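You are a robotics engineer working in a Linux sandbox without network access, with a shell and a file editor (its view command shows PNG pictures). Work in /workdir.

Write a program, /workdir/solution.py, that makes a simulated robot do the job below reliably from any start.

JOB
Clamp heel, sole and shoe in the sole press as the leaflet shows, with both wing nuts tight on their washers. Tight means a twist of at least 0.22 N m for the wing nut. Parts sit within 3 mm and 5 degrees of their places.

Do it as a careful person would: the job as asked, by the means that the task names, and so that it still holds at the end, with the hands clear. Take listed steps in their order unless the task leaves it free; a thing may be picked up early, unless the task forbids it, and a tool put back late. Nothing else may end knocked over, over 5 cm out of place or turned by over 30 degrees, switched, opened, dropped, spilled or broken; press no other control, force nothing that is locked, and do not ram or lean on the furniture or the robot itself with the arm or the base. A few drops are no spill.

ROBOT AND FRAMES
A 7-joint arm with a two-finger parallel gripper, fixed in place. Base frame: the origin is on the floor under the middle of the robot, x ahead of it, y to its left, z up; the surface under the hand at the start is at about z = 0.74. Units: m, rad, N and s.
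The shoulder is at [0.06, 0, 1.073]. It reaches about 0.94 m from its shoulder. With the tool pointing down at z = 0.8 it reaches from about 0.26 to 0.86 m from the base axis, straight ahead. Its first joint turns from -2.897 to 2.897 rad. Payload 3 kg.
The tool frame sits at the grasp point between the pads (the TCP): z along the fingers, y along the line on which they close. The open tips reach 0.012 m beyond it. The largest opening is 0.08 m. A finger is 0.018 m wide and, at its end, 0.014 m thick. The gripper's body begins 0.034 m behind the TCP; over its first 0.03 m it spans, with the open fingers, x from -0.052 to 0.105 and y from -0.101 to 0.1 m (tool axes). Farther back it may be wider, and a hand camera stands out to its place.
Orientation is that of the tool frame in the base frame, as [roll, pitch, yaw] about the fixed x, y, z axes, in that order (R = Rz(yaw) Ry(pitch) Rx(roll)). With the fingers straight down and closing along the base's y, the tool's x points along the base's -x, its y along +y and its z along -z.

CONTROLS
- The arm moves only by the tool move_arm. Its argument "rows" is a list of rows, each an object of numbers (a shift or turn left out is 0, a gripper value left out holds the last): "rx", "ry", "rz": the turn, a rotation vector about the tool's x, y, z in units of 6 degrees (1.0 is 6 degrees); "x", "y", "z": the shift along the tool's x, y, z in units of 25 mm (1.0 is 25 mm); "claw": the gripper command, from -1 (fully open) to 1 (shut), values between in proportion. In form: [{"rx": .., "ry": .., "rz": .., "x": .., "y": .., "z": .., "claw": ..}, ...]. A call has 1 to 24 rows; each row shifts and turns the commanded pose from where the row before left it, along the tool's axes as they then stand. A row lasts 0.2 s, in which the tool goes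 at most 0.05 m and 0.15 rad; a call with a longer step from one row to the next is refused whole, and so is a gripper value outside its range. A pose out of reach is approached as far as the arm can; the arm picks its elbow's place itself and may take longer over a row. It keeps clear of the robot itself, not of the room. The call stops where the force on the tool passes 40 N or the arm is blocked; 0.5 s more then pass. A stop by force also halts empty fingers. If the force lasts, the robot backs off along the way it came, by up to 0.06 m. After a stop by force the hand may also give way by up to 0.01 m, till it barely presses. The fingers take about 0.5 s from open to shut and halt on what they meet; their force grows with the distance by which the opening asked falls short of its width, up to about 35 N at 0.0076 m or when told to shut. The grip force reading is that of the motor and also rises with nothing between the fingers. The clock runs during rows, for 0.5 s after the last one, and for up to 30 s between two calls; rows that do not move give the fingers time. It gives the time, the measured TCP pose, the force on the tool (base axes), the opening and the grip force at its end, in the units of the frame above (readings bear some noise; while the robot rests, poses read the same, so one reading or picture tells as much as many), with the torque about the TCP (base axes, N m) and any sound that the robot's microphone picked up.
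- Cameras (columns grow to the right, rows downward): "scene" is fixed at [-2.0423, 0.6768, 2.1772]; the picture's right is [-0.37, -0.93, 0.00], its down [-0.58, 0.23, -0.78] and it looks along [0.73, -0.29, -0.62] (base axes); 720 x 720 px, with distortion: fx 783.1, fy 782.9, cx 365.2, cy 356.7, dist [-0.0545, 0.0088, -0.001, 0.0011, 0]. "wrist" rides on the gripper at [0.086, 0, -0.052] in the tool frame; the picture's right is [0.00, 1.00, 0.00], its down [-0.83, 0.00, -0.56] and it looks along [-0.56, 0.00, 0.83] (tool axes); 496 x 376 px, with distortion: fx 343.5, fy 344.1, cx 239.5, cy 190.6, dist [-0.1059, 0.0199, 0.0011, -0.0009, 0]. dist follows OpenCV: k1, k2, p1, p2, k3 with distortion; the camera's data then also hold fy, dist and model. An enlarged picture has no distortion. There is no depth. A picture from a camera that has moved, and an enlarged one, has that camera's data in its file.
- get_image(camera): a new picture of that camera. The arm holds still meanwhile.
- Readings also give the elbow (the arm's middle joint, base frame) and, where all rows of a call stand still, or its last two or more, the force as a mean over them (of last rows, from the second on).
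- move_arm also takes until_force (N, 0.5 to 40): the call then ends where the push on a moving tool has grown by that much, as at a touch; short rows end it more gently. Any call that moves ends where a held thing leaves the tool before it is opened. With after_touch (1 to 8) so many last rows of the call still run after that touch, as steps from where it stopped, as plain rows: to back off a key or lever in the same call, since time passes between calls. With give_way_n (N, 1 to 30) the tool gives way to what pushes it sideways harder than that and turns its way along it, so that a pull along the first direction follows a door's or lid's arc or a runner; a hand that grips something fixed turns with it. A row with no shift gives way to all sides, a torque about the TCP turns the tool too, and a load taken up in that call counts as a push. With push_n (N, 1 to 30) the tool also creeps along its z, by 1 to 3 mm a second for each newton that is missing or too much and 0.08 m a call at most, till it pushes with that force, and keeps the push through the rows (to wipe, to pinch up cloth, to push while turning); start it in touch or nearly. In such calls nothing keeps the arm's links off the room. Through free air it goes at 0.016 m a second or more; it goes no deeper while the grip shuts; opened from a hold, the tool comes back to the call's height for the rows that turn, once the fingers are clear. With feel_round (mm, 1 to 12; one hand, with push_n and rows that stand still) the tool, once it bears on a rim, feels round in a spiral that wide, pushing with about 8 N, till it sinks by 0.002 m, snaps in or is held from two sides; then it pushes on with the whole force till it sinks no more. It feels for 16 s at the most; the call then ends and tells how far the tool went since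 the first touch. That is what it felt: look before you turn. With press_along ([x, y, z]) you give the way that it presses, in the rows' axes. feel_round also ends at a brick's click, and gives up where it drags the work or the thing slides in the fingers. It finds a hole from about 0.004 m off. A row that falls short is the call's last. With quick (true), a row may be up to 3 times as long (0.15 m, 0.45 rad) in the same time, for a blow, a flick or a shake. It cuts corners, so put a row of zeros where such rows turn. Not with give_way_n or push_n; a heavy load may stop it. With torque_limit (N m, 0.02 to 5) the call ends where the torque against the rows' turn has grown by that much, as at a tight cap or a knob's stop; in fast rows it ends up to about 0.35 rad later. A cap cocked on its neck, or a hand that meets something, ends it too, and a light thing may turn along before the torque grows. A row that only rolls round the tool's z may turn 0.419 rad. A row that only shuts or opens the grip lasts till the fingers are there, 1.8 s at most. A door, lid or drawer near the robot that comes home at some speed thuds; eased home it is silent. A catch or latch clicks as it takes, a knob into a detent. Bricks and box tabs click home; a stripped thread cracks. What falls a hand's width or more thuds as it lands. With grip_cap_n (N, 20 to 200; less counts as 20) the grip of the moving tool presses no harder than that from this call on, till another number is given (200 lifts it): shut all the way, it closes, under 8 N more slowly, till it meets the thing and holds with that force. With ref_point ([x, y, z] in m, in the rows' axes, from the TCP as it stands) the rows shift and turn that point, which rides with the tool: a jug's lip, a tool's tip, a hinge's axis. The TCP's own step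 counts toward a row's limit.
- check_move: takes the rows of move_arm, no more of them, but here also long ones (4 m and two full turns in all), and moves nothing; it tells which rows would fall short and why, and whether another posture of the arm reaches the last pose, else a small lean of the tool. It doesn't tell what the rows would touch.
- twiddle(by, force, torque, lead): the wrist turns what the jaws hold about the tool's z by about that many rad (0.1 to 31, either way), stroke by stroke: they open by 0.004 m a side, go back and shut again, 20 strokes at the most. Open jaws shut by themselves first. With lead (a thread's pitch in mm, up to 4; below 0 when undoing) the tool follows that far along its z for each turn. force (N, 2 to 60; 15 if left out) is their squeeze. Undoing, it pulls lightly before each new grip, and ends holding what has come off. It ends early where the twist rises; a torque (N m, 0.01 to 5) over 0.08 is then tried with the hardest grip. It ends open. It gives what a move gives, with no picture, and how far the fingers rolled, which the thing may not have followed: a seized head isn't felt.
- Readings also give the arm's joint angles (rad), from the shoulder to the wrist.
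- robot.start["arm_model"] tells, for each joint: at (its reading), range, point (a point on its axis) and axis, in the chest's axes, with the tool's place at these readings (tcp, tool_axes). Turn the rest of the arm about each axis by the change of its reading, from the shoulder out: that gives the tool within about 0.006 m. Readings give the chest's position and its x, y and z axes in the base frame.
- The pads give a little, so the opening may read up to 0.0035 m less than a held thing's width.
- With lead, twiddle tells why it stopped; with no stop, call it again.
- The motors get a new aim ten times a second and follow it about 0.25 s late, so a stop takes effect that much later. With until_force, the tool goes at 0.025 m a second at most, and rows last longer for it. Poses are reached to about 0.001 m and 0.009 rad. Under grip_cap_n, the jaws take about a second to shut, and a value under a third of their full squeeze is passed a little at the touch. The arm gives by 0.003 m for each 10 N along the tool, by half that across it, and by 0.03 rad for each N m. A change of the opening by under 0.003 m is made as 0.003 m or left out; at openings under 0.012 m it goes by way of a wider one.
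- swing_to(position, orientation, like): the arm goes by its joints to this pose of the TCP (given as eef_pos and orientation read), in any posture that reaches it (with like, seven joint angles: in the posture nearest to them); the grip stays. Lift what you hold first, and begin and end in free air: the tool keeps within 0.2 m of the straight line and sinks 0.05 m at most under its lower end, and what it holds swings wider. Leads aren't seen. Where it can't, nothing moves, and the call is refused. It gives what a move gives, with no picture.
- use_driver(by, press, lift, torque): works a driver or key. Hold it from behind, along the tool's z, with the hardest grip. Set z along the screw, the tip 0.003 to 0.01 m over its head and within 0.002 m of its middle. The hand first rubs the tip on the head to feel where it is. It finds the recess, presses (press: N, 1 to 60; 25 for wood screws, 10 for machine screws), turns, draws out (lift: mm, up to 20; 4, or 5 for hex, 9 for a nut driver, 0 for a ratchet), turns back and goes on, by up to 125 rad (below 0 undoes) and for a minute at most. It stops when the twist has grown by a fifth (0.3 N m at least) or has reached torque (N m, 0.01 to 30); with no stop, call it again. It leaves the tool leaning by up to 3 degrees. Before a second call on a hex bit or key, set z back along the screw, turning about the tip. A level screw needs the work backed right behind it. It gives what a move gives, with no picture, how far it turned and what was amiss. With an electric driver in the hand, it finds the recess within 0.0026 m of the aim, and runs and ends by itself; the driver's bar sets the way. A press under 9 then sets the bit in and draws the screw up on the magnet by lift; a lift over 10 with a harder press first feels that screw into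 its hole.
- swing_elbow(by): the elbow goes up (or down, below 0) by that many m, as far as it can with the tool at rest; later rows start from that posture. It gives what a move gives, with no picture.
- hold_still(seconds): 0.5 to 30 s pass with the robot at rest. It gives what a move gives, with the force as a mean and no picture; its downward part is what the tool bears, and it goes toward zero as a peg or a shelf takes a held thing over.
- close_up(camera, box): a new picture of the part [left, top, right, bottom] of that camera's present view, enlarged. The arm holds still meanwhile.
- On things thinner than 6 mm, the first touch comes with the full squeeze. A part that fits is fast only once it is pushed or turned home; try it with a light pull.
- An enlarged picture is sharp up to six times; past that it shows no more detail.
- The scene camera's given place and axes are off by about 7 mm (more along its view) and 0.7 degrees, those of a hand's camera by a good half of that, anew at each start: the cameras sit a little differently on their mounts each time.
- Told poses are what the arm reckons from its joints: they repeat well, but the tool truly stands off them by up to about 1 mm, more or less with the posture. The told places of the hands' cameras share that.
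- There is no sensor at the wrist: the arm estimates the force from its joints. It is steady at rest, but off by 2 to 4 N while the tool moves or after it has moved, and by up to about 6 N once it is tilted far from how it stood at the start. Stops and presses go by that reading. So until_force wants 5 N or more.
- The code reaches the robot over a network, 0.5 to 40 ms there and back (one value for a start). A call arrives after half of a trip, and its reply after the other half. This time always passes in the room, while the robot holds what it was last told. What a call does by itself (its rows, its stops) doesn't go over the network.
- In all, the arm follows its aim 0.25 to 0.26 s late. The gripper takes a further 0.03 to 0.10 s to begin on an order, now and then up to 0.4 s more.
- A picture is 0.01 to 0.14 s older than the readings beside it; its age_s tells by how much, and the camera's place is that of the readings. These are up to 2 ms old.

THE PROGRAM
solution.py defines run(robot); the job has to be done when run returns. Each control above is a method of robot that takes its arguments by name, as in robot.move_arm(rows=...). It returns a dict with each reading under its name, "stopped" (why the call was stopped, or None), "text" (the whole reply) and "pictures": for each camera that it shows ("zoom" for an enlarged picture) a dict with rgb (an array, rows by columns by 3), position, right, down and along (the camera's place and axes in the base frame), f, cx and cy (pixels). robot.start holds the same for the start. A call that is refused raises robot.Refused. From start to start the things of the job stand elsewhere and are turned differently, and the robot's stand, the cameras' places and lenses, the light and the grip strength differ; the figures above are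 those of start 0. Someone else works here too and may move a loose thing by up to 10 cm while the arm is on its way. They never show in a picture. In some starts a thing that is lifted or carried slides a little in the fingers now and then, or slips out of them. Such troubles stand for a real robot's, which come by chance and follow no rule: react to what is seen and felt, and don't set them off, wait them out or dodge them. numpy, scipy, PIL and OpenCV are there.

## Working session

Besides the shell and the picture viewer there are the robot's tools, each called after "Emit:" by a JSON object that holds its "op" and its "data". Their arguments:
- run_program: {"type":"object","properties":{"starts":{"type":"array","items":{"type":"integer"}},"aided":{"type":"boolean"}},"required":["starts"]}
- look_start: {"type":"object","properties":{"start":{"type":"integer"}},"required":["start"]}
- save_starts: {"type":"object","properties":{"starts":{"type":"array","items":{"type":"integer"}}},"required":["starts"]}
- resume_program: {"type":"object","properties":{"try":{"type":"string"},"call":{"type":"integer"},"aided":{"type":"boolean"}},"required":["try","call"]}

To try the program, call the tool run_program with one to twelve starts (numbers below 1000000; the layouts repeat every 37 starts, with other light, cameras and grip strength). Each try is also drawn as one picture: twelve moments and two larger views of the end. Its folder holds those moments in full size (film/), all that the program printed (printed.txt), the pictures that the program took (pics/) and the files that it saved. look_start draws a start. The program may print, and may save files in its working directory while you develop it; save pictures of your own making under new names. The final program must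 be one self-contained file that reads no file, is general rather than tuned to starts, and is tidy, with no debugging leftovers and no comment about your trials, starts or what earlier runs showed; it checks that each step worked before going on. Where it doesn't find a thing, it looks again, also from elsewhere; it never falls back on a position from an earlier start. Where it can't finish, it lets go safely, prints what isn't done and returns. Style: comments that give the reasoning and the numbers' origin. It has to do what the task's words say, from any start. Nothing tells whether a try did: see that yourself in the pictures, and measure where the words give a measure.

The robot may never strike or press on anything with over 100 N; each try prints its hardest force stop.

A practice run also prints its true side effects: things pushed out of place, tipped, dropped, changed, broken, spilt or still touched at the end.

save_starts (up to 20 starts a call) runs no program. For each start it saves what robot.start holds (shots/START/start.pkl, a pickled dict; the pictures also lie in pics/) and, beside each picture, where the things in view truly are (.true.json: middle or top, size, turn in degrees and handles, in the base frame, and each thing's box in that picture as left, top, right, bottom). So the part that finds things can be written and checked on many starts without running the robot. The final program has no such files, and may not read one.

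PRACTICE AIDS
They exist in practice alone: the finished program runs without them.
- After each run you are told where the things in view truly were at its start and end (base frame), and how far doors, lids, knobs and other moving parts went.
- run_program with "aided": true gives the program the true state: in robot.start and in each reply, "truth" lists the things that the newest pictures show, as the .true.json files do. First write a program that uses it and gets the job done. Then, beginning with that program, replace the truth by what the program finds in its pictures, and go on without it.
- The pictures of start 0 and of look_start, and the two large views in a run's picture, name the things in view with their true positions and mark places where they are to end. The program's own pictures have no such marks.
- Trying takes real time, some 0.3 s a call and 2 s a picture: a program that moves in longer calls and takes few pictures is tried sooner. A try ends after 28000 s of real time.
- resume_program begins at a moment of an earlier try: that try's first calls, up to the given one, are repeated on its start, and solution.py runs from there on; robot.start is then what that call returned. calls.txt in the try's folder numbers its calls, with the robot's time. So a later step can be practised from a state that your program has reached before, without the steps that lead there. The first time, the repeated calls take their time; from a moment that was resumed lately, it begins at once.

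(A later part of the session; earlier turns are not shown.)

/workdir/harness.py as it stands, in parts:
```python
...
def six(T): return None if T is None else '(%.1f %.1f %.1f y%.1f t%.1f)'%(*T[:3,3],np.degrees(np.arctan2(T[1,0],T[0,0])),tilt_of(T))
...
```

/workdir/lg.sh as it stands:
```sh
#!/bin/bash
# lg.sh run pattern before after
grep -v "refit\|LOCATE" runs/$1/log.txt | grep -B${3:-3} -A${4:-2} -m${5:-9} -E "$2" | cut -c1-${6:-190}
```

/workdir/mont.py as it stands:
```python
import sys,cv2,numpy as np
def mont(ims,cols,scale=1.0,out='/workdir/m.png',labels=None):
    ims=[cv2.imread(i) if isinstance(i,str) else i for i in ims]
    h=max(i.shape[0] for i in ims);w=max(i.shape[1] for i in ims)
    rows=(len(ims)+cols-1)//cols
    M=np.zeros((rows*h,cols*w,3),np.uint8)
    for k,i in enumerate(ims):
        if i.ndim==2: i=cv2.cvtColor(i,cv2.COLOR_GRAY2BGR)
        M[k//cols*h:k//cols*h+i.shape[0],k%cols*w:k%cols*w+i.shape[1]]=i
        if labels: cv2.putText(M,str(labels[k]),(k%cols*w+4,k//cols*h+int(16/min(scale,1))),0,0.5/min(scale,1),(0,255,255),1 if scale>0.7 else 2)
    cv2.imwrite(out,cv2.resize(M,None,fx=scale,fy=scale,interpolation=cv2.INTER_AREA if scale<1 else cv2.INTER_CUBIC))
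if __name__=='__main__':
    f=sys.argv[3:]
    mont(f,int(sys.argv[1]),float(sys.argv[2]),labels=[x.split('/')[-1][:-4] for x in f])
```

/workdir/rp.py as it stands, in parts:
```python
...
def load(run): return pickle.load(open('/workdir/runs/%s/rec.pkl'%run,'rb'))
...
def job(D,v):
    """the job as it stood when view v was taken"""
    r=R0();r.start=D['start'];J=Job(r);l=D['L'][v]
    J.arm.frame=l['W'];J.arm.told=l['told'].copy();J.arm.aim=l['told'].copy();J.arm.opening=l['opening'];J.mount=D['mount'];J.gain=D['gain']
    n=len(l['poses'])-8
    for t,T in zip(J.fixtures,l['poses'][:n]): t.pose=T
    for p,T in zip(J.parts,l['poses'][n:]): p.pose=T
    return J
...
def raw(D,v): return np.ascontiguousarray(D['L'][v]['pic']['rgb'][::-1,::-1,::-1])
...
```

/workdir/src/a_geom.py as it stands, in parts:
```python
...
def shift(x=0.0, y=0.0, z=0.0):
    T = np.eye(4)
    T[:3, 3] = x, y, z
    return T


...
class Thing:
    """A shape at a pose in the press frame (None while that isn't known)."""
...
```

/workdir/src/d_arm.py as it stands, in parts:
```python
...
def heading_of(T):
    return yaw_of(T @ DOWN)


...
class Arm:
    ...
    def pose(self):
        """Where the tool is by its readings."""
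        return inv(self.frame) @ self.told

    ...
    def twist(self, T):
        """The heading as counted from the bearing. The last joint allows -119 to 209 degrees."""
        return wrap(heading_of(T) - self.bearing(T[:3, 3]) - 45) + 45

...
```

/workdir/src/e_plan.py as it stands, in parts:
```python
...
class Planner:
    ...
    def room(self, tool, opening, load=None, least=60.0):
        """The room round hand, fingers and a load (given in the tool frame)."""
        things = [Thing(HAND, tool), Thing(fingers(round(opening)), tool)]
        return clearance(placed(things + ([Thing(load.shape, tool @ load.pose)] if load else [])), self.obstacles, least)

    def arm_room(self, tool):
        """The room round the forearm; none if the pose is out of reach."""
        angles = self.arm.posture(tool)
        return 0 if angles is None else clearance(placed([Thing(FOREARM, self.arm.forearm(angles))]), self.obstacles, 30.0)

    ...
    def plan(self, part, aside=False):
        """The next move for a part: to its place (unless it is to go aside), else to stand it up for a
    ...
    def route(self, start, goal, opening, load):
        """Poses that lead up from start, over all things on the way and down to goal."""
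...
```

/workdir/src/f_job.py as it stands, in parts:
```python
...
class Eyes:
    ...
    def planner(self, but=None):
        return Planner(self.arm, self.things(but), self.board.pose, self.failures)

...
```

Emit:
{"op": "run_program", "data": {"starts": [3,4,7,12,13,26,0,5,10,14], "aided": true}}

```text
start 3: the program ran to its end; ended at 1374 s after 760 calls; force stops 0; side effects: none; picture: runs/019_start3/film.png
truly, at the start (base frame, m): heel block middle [0.616, 0.448, 0.765], turned 45.0 degrees; leather sole middle [0.124, 0.84, 0.76], turned 45.0 degrees; small patent shoe middle [0.206, 0.758, 0.784], turned 45.0 degrees; press bar middle [0.305, 0.504, 0.789], turned -45.0 degrees; press washer middle [0.677, 0.387, 0.758], turned -45.0 degrees; press washer middle [0.634, 0.345, 0.758], turned -45.0 degrees; wing nut middle [0.444, 0.274, 0.751], turned -39.0 degrees; wing nut middle [0.724, 0.305, 0.748], turned 58.0 degrees; press board middle [0.383, 0.581, 0.772], turned -45.0 degrees
truly, at the end (base frame, m): leather sole middle [0.425, 0.623, 0.782], turned -45.0 degrees; small patent shoe middle [0.426, 0.624, 0.82], turned -45.0 degrees; press bar middle [0.426, 0.624, 0.848], turned -45.0 degrees; press washer middle [0.319, 0.73, 0.882], turned 51.0 degrees; wing nut middle [0.531, 0.517, 0.895], turned -176.0 degrees; wing nut middle [0.319, 0.73, 0.895], turned 169.0 degrees; sole press middle [0.425, 0.623, 0.821], turned -45.0 degrees; press board middle [0.383, 0.581, 0.772], turned -45.0 degrees; sole press leaflet middle [0.636, 0.775, 0.873], turned -40.0 degrees
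Trying again: the arm fell short.
Trying again: the arm fell short.
Trying again: the arm fell short.
#758 1372s v142 DONE

start 4: the program ran to its end; ended at 1041 s after 461 calls; force stops 0; side effects: none; picture: runs/019_start4/film.png
truly, at the start (base frame, m): heel block middle [0.722, 0.206, 0.761], turned -58.0 degrees; leather sole middle [0.195, 0.557, 0.76], turned 45.0 degrees; small patent shoe middle [0.277, 0.476, 0.784], turned 45.0 degrees; press bar middle [0.376, 0.19, 0.765], turned 10.0 degrees; press washer middle [0.747, 0.104, 0.758], turned -45.0 degrees; press washer middle [0.705, 0.062, 0.758], turned -45.0 degrees; wing nut middle [0.802, 0.036, 0.753], turned 84.0 degrees; wing nut middle [0.586, -0.043, 0.76], turned 59.0 degrees
truly, at the end (base frame, m): heel block middle [0.434, 0.403, 0.771], turned -46.0 degrees; leather sole middle [0.496, 0.342, 0.782], turned -45.0 degrees; small patent shoe middle [0.498, 0.341, 0.82], turned -45.0 degrees; press bar middle [0.498, 0.34, 0.886], turned -45.0 degrees; press washer middle [0.747, 0.104, 0.758], turned -45.0 degrees; press washer middle [0.705, 0.062, 0.758], turned -45.0 degrees; wing nut middle [0.802, 0.036, 0.752], turned 84.0 degrees; wing nut middle [0.586, -0.043, 0.76], turned 59.0 degrees
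Trying again: the bar can't be taken as it lies.
#459 1030s v149 NOT DONE the shoe was not found

start 7: the program ran to its end; ended at 1178 s after 685 calls; force stops 0; side effects: none; picture: runs/019_start7/film.png
truly, at the start (base frame, m): heel block middle [0.715, 0.352, 0.765], turned 112.0 degrees; leather sole middle [0.231, 0.734, 0.76], turned 45.0 degrees; small patent shoe middle [0.312, 0.652, 0.784], turned 45.0 degrees; press bar middle [0.529, 0.305, 0.788], turned -43.0 degrees; press washer middle [0.783, 0.281, 0.758], turned -45.0 degrees; press washer middle [0.74, 0.239, 0.758], turned -45.0 degrees; wing nut middle [0.353, 0.356, 0.748], turned -34.0 degrees; wing nut middle [0.841, 0.34, 0.76], turned 126.0 degrees; press board middle [0.489, 0.475, 0.772], turned -45.0 degrees
truly, at the end (base frame, m): heel block middle [0.47, 0.58, 0.771], turned -45.0 degrees; leather sole middle [0.532, 0.517, 0.782], turned -45.0 degrees; small patent shoe middle [0.532, 0.518, 0.82], turned -45.0 degrees; press bar middle [0.531, 0.519, 0.848], turned -45.0 degrees; press washer middle [0.425, 0.623, 0.882], turned -71.0 degrees; wing nut middle [0.426, 0.624, 0.895], turned 96.0 degrees; wing nut middle [0.638, 0.412, 0.896], turned -131.0 degrees; sole press middle [0.532, 0.518, 0.821], turned -45.0 degrees; press board middle [0.489, 0.476, 0.772], turned -45.0 degrees; sole press leaflet middle [0.753, 0.61, 0.873], turned -46.0 degrees
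Trying again: a move was stopped in row 8: the held thing left the tool.
#683 1176s v118 DONE

start 12: the program ran to its end; ended at 1692 s after 803 calls; force stops 0; side effects: none; picture: runs/019_start12/film.png
truly, at the start (base frame, m): heel block middle [0.616, 0.235, 0.765], turned 45.0 degrees; leather sole middle [0.125, 0.628, 0.76], turned 45.0 degrees; small patent shoe middle [0.206, 0.546, 0.784], turned 45.0 degrees; press bar middle [0.339, 0.316, 0.769], turned -45.0 degrees; press washer middle [0.677, 0.175, 0.758], turned -45.0 degrees; press washer middle [0.634, 0.132, 0.758], turned -45.0 degrees; wing nut middle [0.447, 0.081, 0.76], turned -157.0 degrees; wing nut middle [0.729, 0.288, 0.747], turned 131.0 degrees; press board middle [0.383, 0.369, 0.772], turned -45.0 degrees; sole press middle [0.426, 0.412, 0.821], turned -45.0 degrees
truly, at the end (base frame, m): heel block middle [0.365, 0.474, 0.771], turned -45.0 degrees; leather sole middle [0.426, 0.412, 0.782], turned -46.0 degrees; small patent shoe middle [0.427, 0.412, 0.82], turned -45.0 degrees; press bar middle [0.355, 0.366, 0.765], turned -55.0 degrees; press washer middle [0.677, 0.175, 0.758], turned -45.0 degrees; press washer middle [0.634, 0.132, 0.758], turned -45.0 degrees; wing nut middle [0.447, 0.081, 0.76], turned -157.0 degrees; wing nut middle [0.729, 0.288, 0.747], turned 131.0 degrees; sole press middle [0.426, 0.412, 0.821], turned -45.0 degrees; press board middle [0.383, 0.369, 0.772], turned -45.0 degrees; sole press leaflet middle [0.677, 0.522, 0.873], turned -51.0 degrees
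Trying again: the fingers missed the heel.
Trying again: the sole did not come up.
Trying again: a move was stopped in row 5: the held thing left the tool.
Trying again: the bar can't be taken as it lies.
#801 1688s v267 NOT DONE the bar could not be fitted

start 13: the program ran to its end; ended at 1651 s after 915 calls; force stops 0; side effects: none; picture: runs/019_start13/film.png
truly, at the start (base frame, m): heel block middle [0.69, 0.396, 0.757], turned -159.0 degrees; leather sole middle [0.16, 0.734, 0.76], turned 45.0 degrees; small patent shoe middle [0.241, 0.652, 0.784], turned 45.0 degrees; press bar middle [0.343, 0.444, 0.765], turned -62.0 degrees; press washer middle [0.712, 0.281, 0.758], turned -45.0 degrees; press washer middle [0.67, 0.239, 0.758], turned -45.0 degrees; wing nut middle [0.51, 0.252, 0.76], turned 73.0 degrees; wing nut middle [0.818, 0.342, 0.747], turned -46.0 degrees; press board middle [0.418, 0.475, 0.772], turned -45.0 degrees; sole press middle [0.461, 0.518, 0.821], turned -45.0 degrees
truly, at the end (base frame, m): heel block middle [0.399, 0.579, 0.771], turned -46.0 degrees; leather sole middle [0.46, 0.517, 0.782], turned -45.0 degrees; small patent shoe middle [0.46, 0.517, 0.82], turned -45.0 degrees; press bar middle [0.459, 0.517, 0.848], turned -45.0 degrees; press washer middle [0.354, 0.622, 0.882], turned -34.0 degrees; wing nut middle [0.566, 0.411, 0.896], turned 82.0 degrees; wing nut middle [0.354, 0.623, 0.895], turned -111.0 degrees; sole press middle [0.46, 0.517, 0.821], turned -45.0 degrees; press board middle [0.419, 0.475, 0.772], turned -45.0 degrees; sole press leaflet middle [0.713, 0.647, 0.873], turned -39.0 degrees
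#913 1649s v177 DONE

start 26: the program ran to its end; ended at 1167 s after 655 calls; force stops 0; side effects: none; picture: runs/019_start26/film.png
truly, at the start (base frame, m): heel block middle [0.612, 0.253, 0.757], turned 41.0 degrees; leather sole middle [0.089, 0.592, 0.76], turned 45.0 degrees; small patent shoe middle [0.171, 0.511, 0.784], turned 45.0 degrees; press bar middle [0.357, 0.152, 0.765], turned 136.0 degrees; press washer middle [0.599, 0.097, 0.758], turned -45.0 degrees; wing nut middle [0.535, 0.151, 0.76], turned -37.0 degrees; wing nut middle [0.577, 0.0, 0.76], turned 2.0 degrees; sole press middle [0.39, 0.376, 0.821], turned -45.0 degrees; press board middle [0.348, 0.334, 0.772], turned -45.0 degrees
truly, at the end (base frame, m): heel block middle [0.328, 0.438, 0.771], turned -45.0 degrees; leather sole middle [0.391, 0.376, 0.782], turned -45.0 degrees; small patent shoe middle [0.39, 0.377, 0.82], turned -46.0 degrees; press bar middle [0.391, 0.376, 0.848], turned -45.0 degrees; press washer middle [0.283, 0.482, 0.882], turned -54.0 degrees; wing nut middle [0.496, 0.27, 0.895], turned 176.0 degrees; wing nut middle [0.284, 0.482, 0.895], turned 149.0 degrees; sole press middle [0.39, 0.376, 0.821], turned -45.0 degrees; press board middle [0.348, 0.334, 0.772], turned -45.0 degrees; sole press leaflet middle [0.617, 0.521, 0.873], turned -36.0 degrees
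#653 1165s v116 DONE

start 0: the program ran to its end; ended at 1272 s after 763 calls; force stops 0; side effects: none; picture: runs/019_start0/film.png
truly, at the start (base frame, m): heel block middle [0.61, 0.243, 0.761], turned -138.0 degrees; leather sole middle [0.089, 0.592, 0.76], turned 45.0 degrees; small patent shoe middle [0.171, 0.511, 0.784], turned 45.0 degrees; press bar middle [0.286, 0.253, 0.765], turned -45.0 degrees; press washer middle [0.641, 0.139, 0.758], turned -45.0 degrees; press washer middle [0.599, 0.097, 0.758], turned -45.0 degrees; wing nut middle [0.499, 0.146, 0.76], turned -51.0 degrees; wing nut middle [0.664, 0.1, 0.76], turned 73.0 degrees; press board middle [0.348, 0.334, 0.772], turned -45.0 degrees; sole press middle [0.39, 0.376, 0.821], turned -45.0 degrees
truly, at the end (base frame, m): heel block middle [0.328, 0.438, 0.771], turned -45.0 degrees; leather sole middle [0.389, 0.377, 0.782], turned -45.0 degrees; small patent shoe middle [0.39, 0.377, 0.82], turned -45.0 degrees; press bar middle [0.39, 0.377, 0.848], turned -45.0 degrees; press washer middle [0.496, 0.271, 0.883], turned 0.0 degrees; wing nut middle [0.496, 0.27, 0.896], turned 45.0 degrees; wing nut middle [0.283, 0.482, 0.895], turned 97.0 degrees; sole press middle [0.39, 0.376, 0.821], turned -45.0 degrees; press board middle [0.348, 0.334, 0.772], turned -45.0 degrees; sole press leaflet middle [0.526, 0.593, 0.873], turned -53.0 degrees
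#761 1270s v128 DONE

start 5: the program ran to its end; ended at 1831 s after 1006 calls; force stops 0; side effects: none; picture: runs/019_start5/film.png
truly, at the start (base frame, m): heel block middle [0.732, 0.363, 0.757], turned -7.0 degrees; leather sole middle [0.195, 0.698, 0.76], turned 45.0 degrees; small patent shoe middle [0.277, 0.617, 0.784], turned 45.0 degrees; press bar middle [0.348, 0.361, 0.765], turned -50.0 degrees; press washer middle [0.747, 0.246, 0.758], turned -45.0 degrees; press washer middle [0.705, 0.203, 0.758], turned -45.0 degrees; wing nut middle [0.625, 0.243, 0.76], turned 134.0 degrees; wing nut middle [0.578, 0.099, 0.76], turned 155.0 degrees; press board middle [0.454, 0.44, 0.772], turned -45.0 degrees; sole press middle [0.496, 0.482, 0.821], turned -45.0 degrees
truly, at the end (base frame, m): heel block middle [0.435, 0.544, 0.771], turned -45.0 degrees; leather sole middle [0.496, 0.482, 0.782], turned -46.0 degrees; small patent shoe middle [0.496, 0.483, 0.82], turned -46.0 degrees; press bar middle [0.495, 0.482, 0.848], turned -45.0 degrees; press washer middle [0.6, 0.375, 0.883], turned -34.0 degrees; wing nut middle [0.601, 0.375, 0.896], turned -83.0 degrees; wing nut middle [0.39, 0.589, 0.895], turned -156.0 degrees; sole press middle [0.496, 0.482, 0.821], turned -45.0 degrees; press board middle [0.454, 0.44, 0.772], turned -45.0 degrees; sole press leaflet middle [0.659, 0.699, 0.873], turned -49.0 degrees
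Trying again: a move was stopped in row 13: the held thing left the tool.
#1004 1829s v211 DONE

start 10: the program ran to its end; ended at 1152 s after 669 calls; force stops 0; side effects: none; picture: runs/019_start10/film.png
truly, at the start (base frame, m): heel block middle [0.673, -0.237, 0.763], turned -94.0 degrees; leather sole middle [0.582, 0.355, 0.76], turned 0.0 degrees; small patent shoe middle [0.582, 0.24, 0.784], turned 0.0 degrees; press bar middle [0.463, 0.016, 0.765], turned 62.0 degrees; press washer middle [0.652, -0.355, 0.758], turned -90.0 degrees; press washer middle [0.592, -0.355, 0.758], turned -90.0 degrees; wing nut middle [0.409, -0.237, 0.753], turned -37.0 degrees; wing nut middle [0.551, -0.422, 0.76], turned 120.0 degrees
truly, at the end (base frame, m): heel block middle [0.643, 0.077, 0.771], turned -90.0 degrees; leather sole middle [0.642, -0.01, 0.782], turned -90.0 degrees; small patent shoe middle [0.642, -0.01, 0.82], turned -91.0 degrees; press bar middle [0.641, -0.011, 0.848], turned -90.0 degrees; press washer middle [0.642, -0.16, 0.883], turned -122.0 degrees; wing nut middle [0.642, -0.16, 0.896], turned -168.0 degrees; wing nut middle [0.642, 0.14, 0.895], turned -150.0 degrees; sole press middle [0.642, -0.01, 0.821], turned -90.0 degrees; press board middle [0.582, -0.01, 0.772], turned -90.0 degrees; sole press leaflet middle [0.898, -0.005, 0.873], turned -102.0 degrees
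#667 1150s v119 DONE

start 14: the program ran to its end; ended at 1790 s after 833 calls; force stops 1, the hardest at 40 N; side effects: none; picture: runs/019_start14/film.png
truly, at the start (base frame, m): heel block middle [0.793, 0.2, 0.765], turned 45.0 degrees; leather sole middle [0.302, 0.592, 0.76], turned 45.0 degrees; small patent shoe middle [0.383, 0.511, 0.784], turned 45.0 degrees; press bar middle [0.475, 0.28, 0.765], turned -83.0 degrees; press washer middle [0.853, 0.139, 0.758], turned -45.0 degrees; press washer middle [0.811, 0.097, 0.758], turned -45.0 degrees; wing nut middle [0.63, 0.083, 0.76], turned 90.0 degrees; wing nut middle [0.847, 0.231, 0.76], turned 159.0 degrees; press board middle [0.56, 0.334, 0.772], turned -45.0 degrees; sole press middle [0.602, 0.376, 0.821], turned -45.0 degrees
truly, at the end (base frame, m): heel block middle [0.429, 0.591, 0.771], turned -51.0 degrees; leather sole middle [0.484, 0.523, 0.782], turned -51.0 degrees; small patent shoe middle [0.481, 0.527, 0.82], turned -55.0 degrees; press bar middle [0.418, 0.498, 0.815], turned -79.0 degrees; press washer middle [0.521, 0.21, 0.75], turned 147.0 degrees; press washer middle [0.335, 0.657, 0.75], turned -128.0 degrees; wing nut middle [0.457, 0.358, 0.76], turned -110.0 degrees; wing nut middle [0.454, 0.484, 0.775], turned -102.0 degrees; press board middle [0.445, 0.478, 0.772], turned -49.0 degrees; sole press middle [0.484, 0.523, 0.821], turned -51.0 degrees
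Trying again: a move was stopped in row 5: the held thing left the tool.
Trying again: the wing nut at the heel turned in the fingers.
Trying again: the wing nut at the heel did not go down.
Trying again: the wing nut at the heel did not go down.
#831 1784s v242 NOT DONE the wing nut at the heel was not found
```

```bash
cd /workdir; ./lg.sh 019_start3 "fell short" 2 0 3 210; echo; ./lg.sh 019_start4 "pick w.* |put |Trying|inspect (bar|shoe)|down" 0 0 50 150 | grep -v "^--" | head -48
```

```text
#201 392s v57   travel failed (26.3 3.9 11.4 y-0.9 t0.4) [-151.2   33.9  174.8] h86.3 F[-0.6 -0.4 -1.6] M-0.07 o24.3 q3 -0.1 [1.257, 1.234, -0.145, 0.473, 0.133, 1.436, 0.466]
#201 392s v57   down (-151.1 34.0 165.4 y66.3 t0.4) [-151.2   33.9  174.8] h86.3 F[-0.6 -0.4 -1.6] M-0.07 o24.3 q3 -0.1
Trying again: the arm fell short.
--
#237 475s v65   travel failed (24.9 0.5 10.0 y-1.2 t0.6) [-147.7   35.   175.6] h86.5 F[-2.  -0.4 -1.4] M-0.10 o24.7 q3 0.0 [1.197, 1.223, 0.037, 0.485, -0.024, 1.431, 0.485]
#237 475s v65   down (-147.8 35.0 166.8 y66.5 t0.6) [-147.7   35.   175.6] h86.5 F[-2.  -0.4 -1.4] M-0.10 o24.7 q3 0.0
Trying again: the arm fell short.
--
#273 554s v73   travel failed (26.7 3.7 11.6 y-1.0 t0.1) [-151.    33.4  174.3] h86.4 F[-1.  -0.1 -1.2] M-0.12 o23.3 q3 0.0 [1.204, 1.264, 0.037, 0.417, -0.035, 1.463, 0.492]
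#273 554s v73   down (-151.0 33.4 165.2 y-93.6 t0.1) [-151.    33.4  174.3] h86.4 F[-1.  -0.1 -1.2] M-0.12 o23.3 q3 0.0
Trying again: the arm fell short.

#39 89s v16 inspect bar True 0.68 (50.1 -210.8 16.8 y55.2 t89.8) truth-[-40.3  28.2  -0.6] y55 t90
#39 89s v16 pick w18 c4 tw-17 ln0 
#50 111s v17 put (0.0 -167.4 64.5 y180.0 t32.0) ln58
#58 126s v18   down (0.4 -167.2 64.4 y180.0 t32.0) [  -4.6 -170.    73.2] h-179.9 F[-0.7 -1.3 -0.5] M-0.02 o17.9 q3 0.4
#71 154s v22 inspect bar True 0.73 (0.6 -165.3 55.9 y0.0 t0.0) truth-[ 0.   0.1 49.7] y180 t180
#77 168s v25 pick w58 c6 tw105 ln8 
#88 186s v26 put (-87.0 0.0 14.6 y0.0 t0.0) ln0
#96 202s v27   down (-87.2 0.0 14.6 y0.3 t0.2) [-81.6   0.7  29.7] h-179.7 F[ 0.3 -1.7 -0.3] M0.08 o56.6 q3 0.5
#116 236s v33 pick w53 c9 tw148 ln0 
#127 255s v34 put (0.0 0.0 30.5 y0.0 t0.0) ln0
#135 270s v35   down (0.1 0.7 30.0 y0.0 t0.4) [-14.8   5.2  38.3] h-179.9 F[0.2 0.1 0.1] M-0.02 o54.0 q3 -0.1
#149 296s v41 inspect shoe True 0.76 (-249.9 -60.5 0.2 y89.9 t0.0) truth-[-0.4  1.6  0.7] y90 t0
#149 296s v41 pick w46 c5 tw158 ln0 tips
#161 316s v42 put (0.0 0.0 36.3 y0.0 t0.0) ln0
#168 329s v43   down (0.6 1.0 36.5 y-0.1 t0.3) [-34.5   3.9  72.2] h179.9 F[-0.7 -3.3 -2.7] M0.00 o44.6 q3 -0.3
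#176 343s v46 inspect shoe True 0.79 (1.1 1.0 36.4 y-0.6 t0.0) truth-[1.1 0.6 0.5] y-0 t0
#187 364s v50 inspect bar True 0.73 (0.4 -165.7 56.1 y0.1 t0.0) truth-[-0.1  0.2 49.7] y180 t180
#187 364s v50 pick w32 c4 tw101 ln0 
#198 385s v51 put (0.0 0.0 114.8 y0.0 t0.0) ln0
#205 397s v52   down (0.6 0.3 111.6 y0.4 t0.3) [  5.5   0.2 124.6] h-179.8 F[-1.3 -0.6 -3.2] M0.04 o31.7 q3 -0.4
#215 416s v56 inspect bar False 0.50 (0.1 -6.6 117.7 y179.8 t120.8) truth-[ 1.4 20.9 12.6] y-180 t175
#223 433s v60 inspect bar False 0.58 (62.5 0.9 99.4 y-179.9 t4.8) truth-[-59.4   0.2  54.3] y180 t175
#245 488s v68 inspect bar False 0.47 (0.5 7.6 115.3 y-179.9 t61.6) truth-[  2.2 -20.3  30.2] y180 t175
#253 503s v72 inspect bar False 0.44 (1.8 6.9 114.4 y-179.9 t60.7) truth-[  0.9 -19.5  31.2] y180 t175
#270 552s v80 inspect bar True 0.86 (0.8 0.7 121.7 y-180.0 t175.1) truth-[-0.1 -0.2  0.9] y-180 t175
#276 565s v83 inspect shoe True 0.87 (-0.8 8.4 35.3 y-0.0 t8.2) truth-[ 1.8 -1.8  1.7] y-0 t0
#284 582s v87 inspect bar True 0.86 (1.0 1.0 122.2 y-179.9 t175.1) truth-[-0.3 -0.1  0.5] y-180 t175
Trying again: the bar can't be taken as it lies.
#301 633s v95 inspect bar True 0.74 (-0.9 0.9 104.3 y0.0 t4.8) truth-[ 4.3 -0.1 49.3] y-180 t175
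#301 633s v95 pick w32 c5 tw98 ln5 
#312 658s v96 put (0.0 -170.0 56.0 y0.0 t0.0) ln0
#319 669s v97   down (0.6 -170.5 56.1 y0.3 t0.3) [   5.6 -170.7   68.7] h-179.9 F[-1.  -0.4  0.3] M-0.14 o31.7 q3 0.1
#332 692s v101 inspect bar True 0.72 (0.5 -170.8 56.1 y0.1 t0.0) truth-[ 0.3  0.5 49.6] y-180 t180
#346 728s v108 inspect shoe True 0.82 (1.1 1.2 36.5 y-0.5 t0.0) truth-[1.2 0.8 0.2] y-0 t0
#346 728s v108 pick w32 c4 tw99 ln3 
#357 747s v109 put (0.0 0.0 114.8 y0.0 t0.0) ln0
#365 764s v110   down (0.3 -0.4 111.5 y0.0 t0.0) [  5.3  -0.3 124.3] h-0.2 F[-0.3  0.1 -2. ] M-0.08 o31.7 q3 -0.2
#375 782s v114 inspect bar True 0.78 (-0.8 0.5 103.4 y179.8 t5.0) truth-[ 4.3  0.3 49.3] y-0 t175
#381 797s v117 inspect shoe False 0.00 None truly [([2.0, 1.0, 71.0], 0, 0)]
#408 884s v129 inspect shoe False 0.31 None truly [([2.0, 1.0, 71.0], 0, 0)]
```

```bash
cd /workdir && ./lg.sh 019_start12 "Trying" 4 2 4 190; echo; ./lg.sh 019_start14 "Trying" 7 2 4 190
```

```text
#44 100s v16   load [0.5 0.2 0.1] [ 0. -0. -0.] truth-[-0.4  0.8 -0. ] y60 t0
#49 106s v16   down (250.7 -109.9 0.4 y59.9 t0.1) [ 250.3 -109.4   15.7] h149.8 F[0.6 0.3 0.9] M0.01 o63.6 q3 -0.0
#57 118s v19 inspect heel True 0.86 (249.6 -109.9 0.6 y59.9 t0.0) truth-[ 0.1  0.2 -0.6] y60 t0
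#57 118s v19 pick w58 c5 tw176 ln0 
Trying again: the fingers missed the heel.
#79 159s v24   fixtures (-0.0 -0.0 0.0 y0.0 t0.0) (0.0 -0.0 0.0 y0.0 t0.0)
#79 159s v24 survey [[167, -117], [-366, -59], [-251, -60], [7, -130], [345, -49], [345, 11], [306, 125], [249, -218]]
--
#222 499s v75 inspect heel True 0.84 (-87.2 0.7 14.9 y0.4 t0.7) truth-[ 0.2  0.4 -0.8] y0 t0
#231 515s v78 inspect sole True 0.91 (-365.1 -60.0 8.1 y90.2 t0.0) truth-[-0.4  0.7 -0. ] y90 t0
#231 515s v78 pick w53 c9 tw140 ln0 
   #242 STOP stopped in row 3: the held thing left the tool; the commanded pose is now the measured one
Trying again: the sole did not come up.
#253 552s v83   fixtures (-0.0 0.0 0.0 y-0.0 t0.0) (0.0 -0.0 0.0 y0.0 t0.0)
#253 552s v83 survey [[-87, 1], [-365, -59], [-251, -61], [23, -121], [345, -49], [345, 11], [249, -218], [303, 128]]
--
#544 1106s v161 put (0.0 -170.0 56.0 y0.0 t0.0) ln0
   #545 STOP stopped in row 5: the held thing left the tool; the commanded pose is now the measured one
#545 1107s v161   travel failed (3.5 -110.6 -55.5 y0.2 t0.2) [  8.5 -59.4 160.9] h179.8 F[0.  0.1 0.7] M-0.01 o0.0 q3 -0.0 [0.853, 0.091, -0.017, 2.428, 0.003, 0.621, -1.522]
#545 1107s v161   down (3.5 -59.3 147.8 y-0.2 t0.2) [  8.5 -59.4 160.9] h179.8 F[0.  0.1 0.7] M-0.01 o0.0 q3 -0.0
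Trying again: a move was stopped in row 5: the held thing left the tool.
#555 1124s v165   fixtures (-0.0 -0.0 0.0 y-0.0 t0.0) (0.0 -0.0 0.0 y0.0 t0.0)
#555 1124s v165 survey [[-87, 1], [0, 0], [1, 2], [-17, -116], [345, -49], [345, 11], [249, -218], [306, 126]]
--
#613 1241s v179   down (-0.4 0.2 112.3 y-0.0 t0.4) [  5.    0.3 123.1] h180.0 F[1.4 0.5 0.1] M-0.09 o30.4 q3 -0.5
#623 1260s v183 inspect bar False 0.89 (-21.0 -97.6 15.8 y-10.5 t89.9) truth-[0.5 0.2 0.3] y-10 t90
#634 1281s v187 inspect bar True 0.87 (-21.1 -97.8 15.8 y-10.5 t90.1) truth-[0.6 0.4 0.2] y-10 t90
#640 1296s v190 inspect shoe True 0.86 (0.6 0.4 36.3 y-0.1 t0.0) truth-[0.9 1.1 0.3] y0 t0
Trying again: the bar can't be taken as it lies.
#648 1311s v194   fixtures (0.0 0.0 0.0 y0.0 t0.0) (0.0 -0.0 0.0 y0.0 t0.0)
#648 1311s v194 survey [[-87, 1], [0, 0], [0, 0], [-18, -82], [345, -50], [345, 10], [249, -218], [305, 128]]

#204 401s v58 inspect bar True 0.91 (-0.4 -164.1 56.1 y-0.2 t0.0) truth-[-0.8 -0.8 -0.4] y-0 t0
#204 401s v58 pick w32 c4 tw104 ln0 
#215 421s v59   picked [-0.  -0.4  0. ] [   4.8 -165.    80.7] h179.8 F[ 0.1 -0.4 -1. ] M0.03 o31.9 q3 -0.1
#215 421s v59 put (0.0 0.0 114.8 y0.0 t0.0) ln0
   #216 STOP stopped in row 5: the held thing left the tool; the commanded pose is now the measured one
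#216 422s v59   travel failed (-14.4 109.8 52.6 y0.7 t0.2) [  -9.4 -109.8  119.8] h179.3 F[1.3 0.1 1.3] M0.03 o0.0 q3 -0.1 [0.696, 0.326, -0.108, 2.217, 0.059, 0.602, -1.801]
#216 422s v59   down (-14.4 -109.8 107.2 y-0.7 t0.2) [  -9.4 -109.8  119.8] h179.3 F[1.3 0.1 1.3] M0.03 o0.0 q3 -0.1
Trying again: a move was stopped in row 5: the held thing left the tool.
#226 440s v63   fixtures (-0.0 0.0 0.0 y0.0 t0.0) (0.0 0.0 0.0 y-0.0 t0.0)
#226 440s v63 survey [[-88, 1], [0, 1], [0, 0], [-9, -154], [345, -50], [345, 10], [276, 71], [227, -188]]
--
#401 787s v110 put (30.0 -170.0 0.0 y0.0 t0.0) ln10
#404 797s v111   load [-5.6 -0.3 11.5] [  0.1 -31.2  -1.5] truth-[-0.7 -0.7 -0.6] y2 t33
#404 797s v111   down (38.5 -170.1 10.2 y2.0 t31.0) [  41.5 -169.7   45.7] h0.1 F[ 1.5  0.9 -0.4] M0.22 o3.1 q3 -0.4
   #407 STOP stopped in row 24: the force on the tool passed its limit at 40 N (the readings are from after the stop); the 
#407 809s v111   travel failed (16.5 -0.6 -14.0 y0.9 t2.0) [260.   63.2  59.7] h-158.6 F[ 1.1 -1.7  1.5] M0.12 o2.8 q3 -0.3 [0.548, 1.04, -0.319, 1.346, -0.639, 0.356, -1.723]
   #410 FORCE [15.6, -5.3, -7.6]
   #411 FORCE [16.9, -10.8, -3.5]
Trying again: the wing nut at the heel turned in the fingers.
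#420 831s v115   fixtures (-0.0 0.0 0.0 y-0.0 t0.0) (0.0 0.0 0.0 y-0.0 t0.0)
#420 831s v115 survey [[-88, 1], [0, 1], [0, 0], [0, 1], [-150, 0], [150, 0], [276, 73], [225, -189]]
--
#437 872s v119 put (30.0 -170.0 0.0 y0.0 t0.0) ln10
   #439 FORCE [15.6, -4.7, 4.1]
   #440 FORCE [14.0, -7.4, 8.6]
#441 880s v120   load [ 0.1 -0.1  0. ] [ 0.  0. -0.] truth-[ 0.4 -0.6  0.5] y180 t0
   #444 FORCE [10.0, -2.2, 17.1]
   #445 FORCE [12.2, -3.1, 24.6]
#446 886s v120   down (31.8 -167.5 16.1 y-0.4 t1.1) [  19.3 -168.    41.9] h179.5 F[ 2.7 -1.1  2.7] M0.04 o3.1 q3 -0.1
Trying again: the wing nut at the heel did not go down.
#460 912s v124   fixtures (-0.0 0.0 0.0 y-0.0 t0.0) (0.0 0.0 0.0 y-0.0 t0.0)
#460 912s v124 survey [[-88, 1], [0, 1], [0, 0], [0, 1], [-150, 0], [150, 0], [100, -166], [277, 75]]
--
#477 967s v128 put (30.0 -170.0 0.0 y180.0 t0.0) ln10
   #478 FORCE [19.4, -9.1, 2.3]
   #479 FORCE [13.1, -9.9, 5.0]
#480 971s v129   load [ 0.2 -0.   0.1] [ 0. -0.  0.] truth-[-0.4 -0.3  0.3] y180 t0
   #483 FORCE [1.3, -0.1, 22.1]
   #484 FORCE [1.1, -0.4, 31.5]
#485 977s v129   down (30.2 -166.4 16.5 y179.8 t1.8) [  10. -167.   41.] h179.7 F[ 1.7 -0.9  0.5] M0.05 o3.1 q3 -0.1
Trying again: the wing nut at the heel did not go down.
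#498 1000s v133   fixtures (-0.0 0.0 0.0 y-0.0 t0.0) (0.0 0.0 0.0 y-0.0 t0.0)
#498 1000s v133 survey [[-88, 1], [0, 1], [0, 0], [0, 1], [-150, 0], [150, 0], [98, -168], [269, 69]]
```

```bash
cd /workdir && grep -v "refit\|LOCATE" runs/019_start14/log.txt | grep -E "^ *#(38[5-9]|39.|40[01]|42[1-9]|43[0-7]|5[0-9][0-9]) " | cut -c1-180 | head -30; cat > t7.py <<'EOF'
from rp import *
D=load('019_start14');I=[109,110,118,119,127,128]
mont([raw(D,i) for i in I],3,0.8,labels=I)
EOF
python t7.py
```

```text
#389 760s v109 inspect wing nut at the heel True 0.83 (276.3 70.0 0.3 y-156.2 t0.0) truth-[-1.4 -0.2 -0.4] y-156 t0
#389 760s v109 pick w3 c11 tw142 ln10 
#401 787s v110   picked [-0.3 -0.3 -0. ] [264.   64.1  37.2] h-155.8 F[2.4 1.8 0.2] M-0.05 o3.1 q3 0.1
#401 787s v110 put (30.0 -170.0 0.0 y0.0 t0.0) ln10
#426 849s v118 inspect wing nut at the heel True 0.85 (276.7 72.3 0.1 y22.1 t0.0) truth-[-1.2 -0.4 -0.2] y-158 t0
#426 849s v118 pick w3 c11 tw140 ln10 
#437 872s v119   picked [-0.5 -0.3 -0. ] [264.3  67.2  36.8] h-157.5 F[ 0.6  1.7 -0.9] M-0.05 o3.1 q3 0.1
#437 872s v119 put (30.0 -170.0 0.0 y0.0 t0.0) ln10
#504 1022s v136 inspect wing nut at the heel True 0.78 (100.3 -167.0 1.9 y141.4 t12.0) truth-[-0.5 -0.7  0.3] y141 t12
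#504 1022s v136 pick w3 c9 tw75 ln5 
#515 1042s v137   picked [0.1 0.2 0. ] [  82.4 -156.5   36.5] h142.7 F[ 1.5  0.4 -0.7] M-0.02 o3.1 q3 -0.2
#515 1042s v137 put (30.0 -170.0 0.0 y0.0 t0.0) ln11
#518 1048s v138   load [-1.3  1.4  0.2] [-1.1  2.8  3.6] truth-[-2.5 -1.1  1.2] y2 t11
   #522 STOP stopped in row 2: the held thing left the tool; the commanded pose is now the measured one
#523 1054s v138   down (30.4 -169.5 9.3 y0.2 t0.2) [  47.5 -171.2   35.2] h4.4 F[-0.1  1.   2.9] M0.14 o0.0 q3 -0.3
#537 1082s v142   fixtures (-0.0 0.0 0.0 y-0.0 t0.0) (0.0 0.0 0.0 y-0.0 t0.0)
#537 1082s v142 survey [[-88, 1], [0, 1], [0, 0], [0, 1], [-150, 0], [150, 0], [269, 69], None]
#543 1108s v145 inspect wing nut at the heel True 0.83 (269.3 67.5 0.3 y21.8 t0.0) truth-[-0.8  0.2 -0.4] y-158 t0
#543 1108s v145 pick w42 c9 tw50 ln10 
#554 1135s v146   picked [-0.1  0.4 -0.1] [269.3  67.2  31.9] h111.8 F[ 1.   1.4 -1.2] M0.06 o40.6 q3 -0.1
#554 1135s v146 put (30.0 -170.0 0.0 y-60.0 t0.0) ln10
#557 1143s v147   load [-0.  -0.1  0. ] [ 0.   0.  -0.2] truth-[-0.9 -1.  -0.1] y120 t1
   #560 FORCE [8.0, -5.1, 13.0]
   #561 FORCE [9.9, -8.7, 16.6]
#562 1149s v147   down (32.0 -168.2 13.9 y-60.5 t1.4) [  31.6 -168.9   32.7] h29.2 F[1.5 0.1 5. ] M0.07 o40.6 q3 -0.5
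   #565 STOP stopped in row 12: the held thing left the tool; the commanded pose is now the measured one
#565 1158s v147   travel failed (0.8 0.6 2.3 y0.0 t0.7) [269.1  66.2  25.7] h111.6 F[ 2.5  0.2 -0.5] M0.14 o0.0 q3 -0.1 [0.3, 1.316, -0.077, 0.733, 0.236, 1.002, -0.998]
#575 1176s v151   fixtures (-0.0 0.0 0.0 y-0.0 t0.0) (0.0 0.0 0.0 y-0.0 t0.0)
#575 1176s v151 survey [[-88, 1], [0, 1], [0, 0], [0, 1], [-150, 0], [150, 0], [287, 37], None]
#581 1202s v154 inspect wing nut at the heel True 0.82 (287.3 36.3 0.3 y75.4 t0.0) truth-[-1.2 -0.5 -0.4] y75 t0
```

View /workdir/m.png

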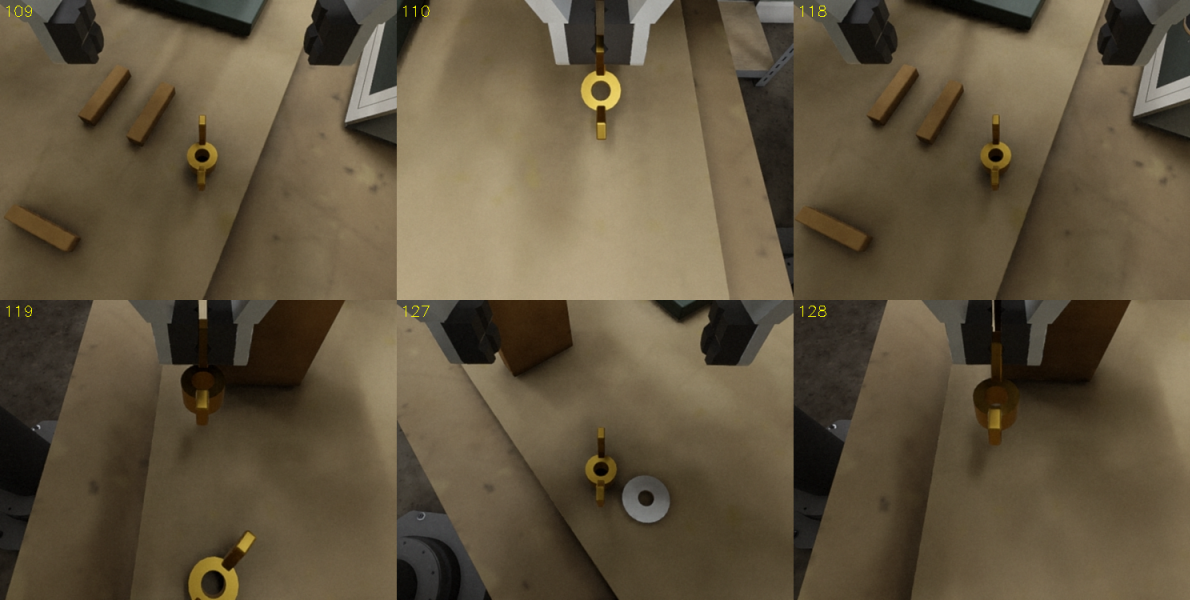

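```bash
cd /workdir && cat > t7.py <<'EOF'
from rp import *
D=load('019_start14');J=job(D,118);p=J.parts[6];pl=J.planner(p);plan=pl.plan(p);g,T=plan[1:3];print(six(T),g.width)
a=shift(z=12)@p.pose@g.pose;b=shift(z=20)@T@g.pose;ld=Thing(p.shape,inv(g.pose))
path=pl.route(a,b,g.width,ld)
for X in path: print(X[:3,3].round(),round(heading_of(X)),round(J.arm.twist(X)),round(pl.room(X,3,ld)),round(pl.arm_room(X)),end=' | ')
EOF
python t7.py; grep -E "^ *(43[6-9]|44[01])\b" runs/019_start14/calls.txt
```

```text
(30.0 -170.0 0.0 y0.0 t0.0) 3.4
[265.  68.  49.] -158 140 24 30 | [274.  46.  49.] -159 140 16 30 | [283.  25.  49.] -161 140 16 30 | [292.   4.  49.] -162 140 16 30 | [290. -23.  49.] -163 140 16 30 | [288. -51.  49.] -164 140 24 30 | [284. -77.  49.] -165 140 24 30 | [ 280. -104.   49.] -166 140 24 30 | [ 266. -123.   49.] -166 140 24 30 | [ 252. -143.   50.] -166 140 25 30 | [ 225. -144.   59.] -164 140 25 30 | [ 199. -146.   59.] -162 140 24 30 | [ 172. -148.   97.] -160 140 28 30 | [ 150. -149.   97.] -158 140 20 30 | [ 128. -149.   97.] -156 140 16 30 | [ 105. -149.   97.] -154 140 16 30 | [  76. -147.   97.] -159 133 20 30 | [  47. -144.   85.] -164 125 28 30 | [  37. -153.   45.] -169 118 20 30 | [  27. -161.   45.] -175 112 20 30 | [  18. -170.   45.] -180 106 20 30 | [  18. -170.   45.] 180 106 20 30 | 436 871.3 s move_arm
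437 872.4 s move_arm
438 877.8 s move_arm
439 879.3 s move_arm
440 880.4 s move_arm
441 880.4 s close_up
```

```bash
cd /workdir && cp solution.py wrap.py && cat > solution.py <<'EOF'
import cv2
def run(robot):
    r=robot.hold_still(seconds=0.5);print(r['joint angles'],r['eef_pos'],r['contact_force'])
    p=robot.get_image(camera='scene')['pictures']['scene'];import numpy as np
    d=np.array(r['eef_pos'])+[0,0,0.1]-p['position'];u=p['f']*d@p['right']/(d@p['along'])+p['cx'];v=p['f']*d@p['down']/(d@p['along'])+p['cy']
    a=robot.close_up(camera='scene',box=[u-100,v-100,u+100,v+100])['pictures']['zoom']['rgb'];b=robot.get_image(camera='wrist')['pictures']['wrist']['rgb']
    cv2.imwrite('/workdir/m.png' if 0 else 'both.png',np.hstack([cv2.resize(a,(564,564)),cv2.resize(b[::-1,::-1],(744,564))])[:,:,::-1])
EOF
cp solution.py peek.py
```

```text
(no output)
```

Emit:
{"op": "resume_program", "data": {"try": "019_start14", "call": 438}}

```text
start 14: the program ran to its end; ended at 879 s after 4 calls; force stops 1, the hardest at 40 N; side effects: pr nut1 is still touched; pr board is still touched; picture: runs/020_start14/film.png
truly, at the start (base frame, m): heel block middle [0.793, 0.2, 0.765], turned 45.0 degrees; leather sole middle [0.302, 0.592, 0.76], turned 45.0 degrees; small patent shoe middle [0.383, 0.511, 0.784], turned 45.0 degrees; press bar middle [0.475, 0.28, 0.765], turned -83.0 degrees; press washer middle [0.853, 0.139, 0.758], turned -45.0 degrees; press washer middle [0.811, 0.097, 0.758], turned -45.0 degrees; wing nut middle [0.63, 0.083, 0.76], turned 90.0 degrees; wing nut middle [0.847, 0.231, 0.76], turned 159.0 degrees; press board middle [0.56, 0.334, 0.772], turned -45.0 degrees; sole press middle [0.602, 0.376, 0.821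], turned -45.0 degrees
truly, at the end (base frame, m): heel block middle [0.481, 0.547, 0.771], turned -47.0 degrees; leather sole middle [0.541, 0.483, 0.782], turned -48.0 degrees; small patent shoe middle [0.536, 0.486, 0.82], turned -48.0 degrees; press bar middle [0.477, 0.453, 0.816], turned -75.0 degrees; press washer middle [0.593, 0.174, 0.75], turned 151.0 degrees; press washer middle [0.383, 0.61, 0.75], turned -124.0 degrees; wing nut middle [0.567, 0.185, 0.76], turned 97.0 degrees; wing nut middle [0.524, 0.234, 0.781], turned 148.0 degrees; press board middle [0.502, 0.438, 0.772], turned -46.0 degrees; sole press middle [0.54, 0.482, 0.821], turned -47.0 degrees; sole press leaflet middle [0.772, 0.546, 0.873], turned -45.0 degrees
[0.571, 0.419, -0.089, 2.37, -0.38, 0.286, -1.724] [0.5136, 0.2406, 0.7953] [7.2, -0.6, 4.4]
```

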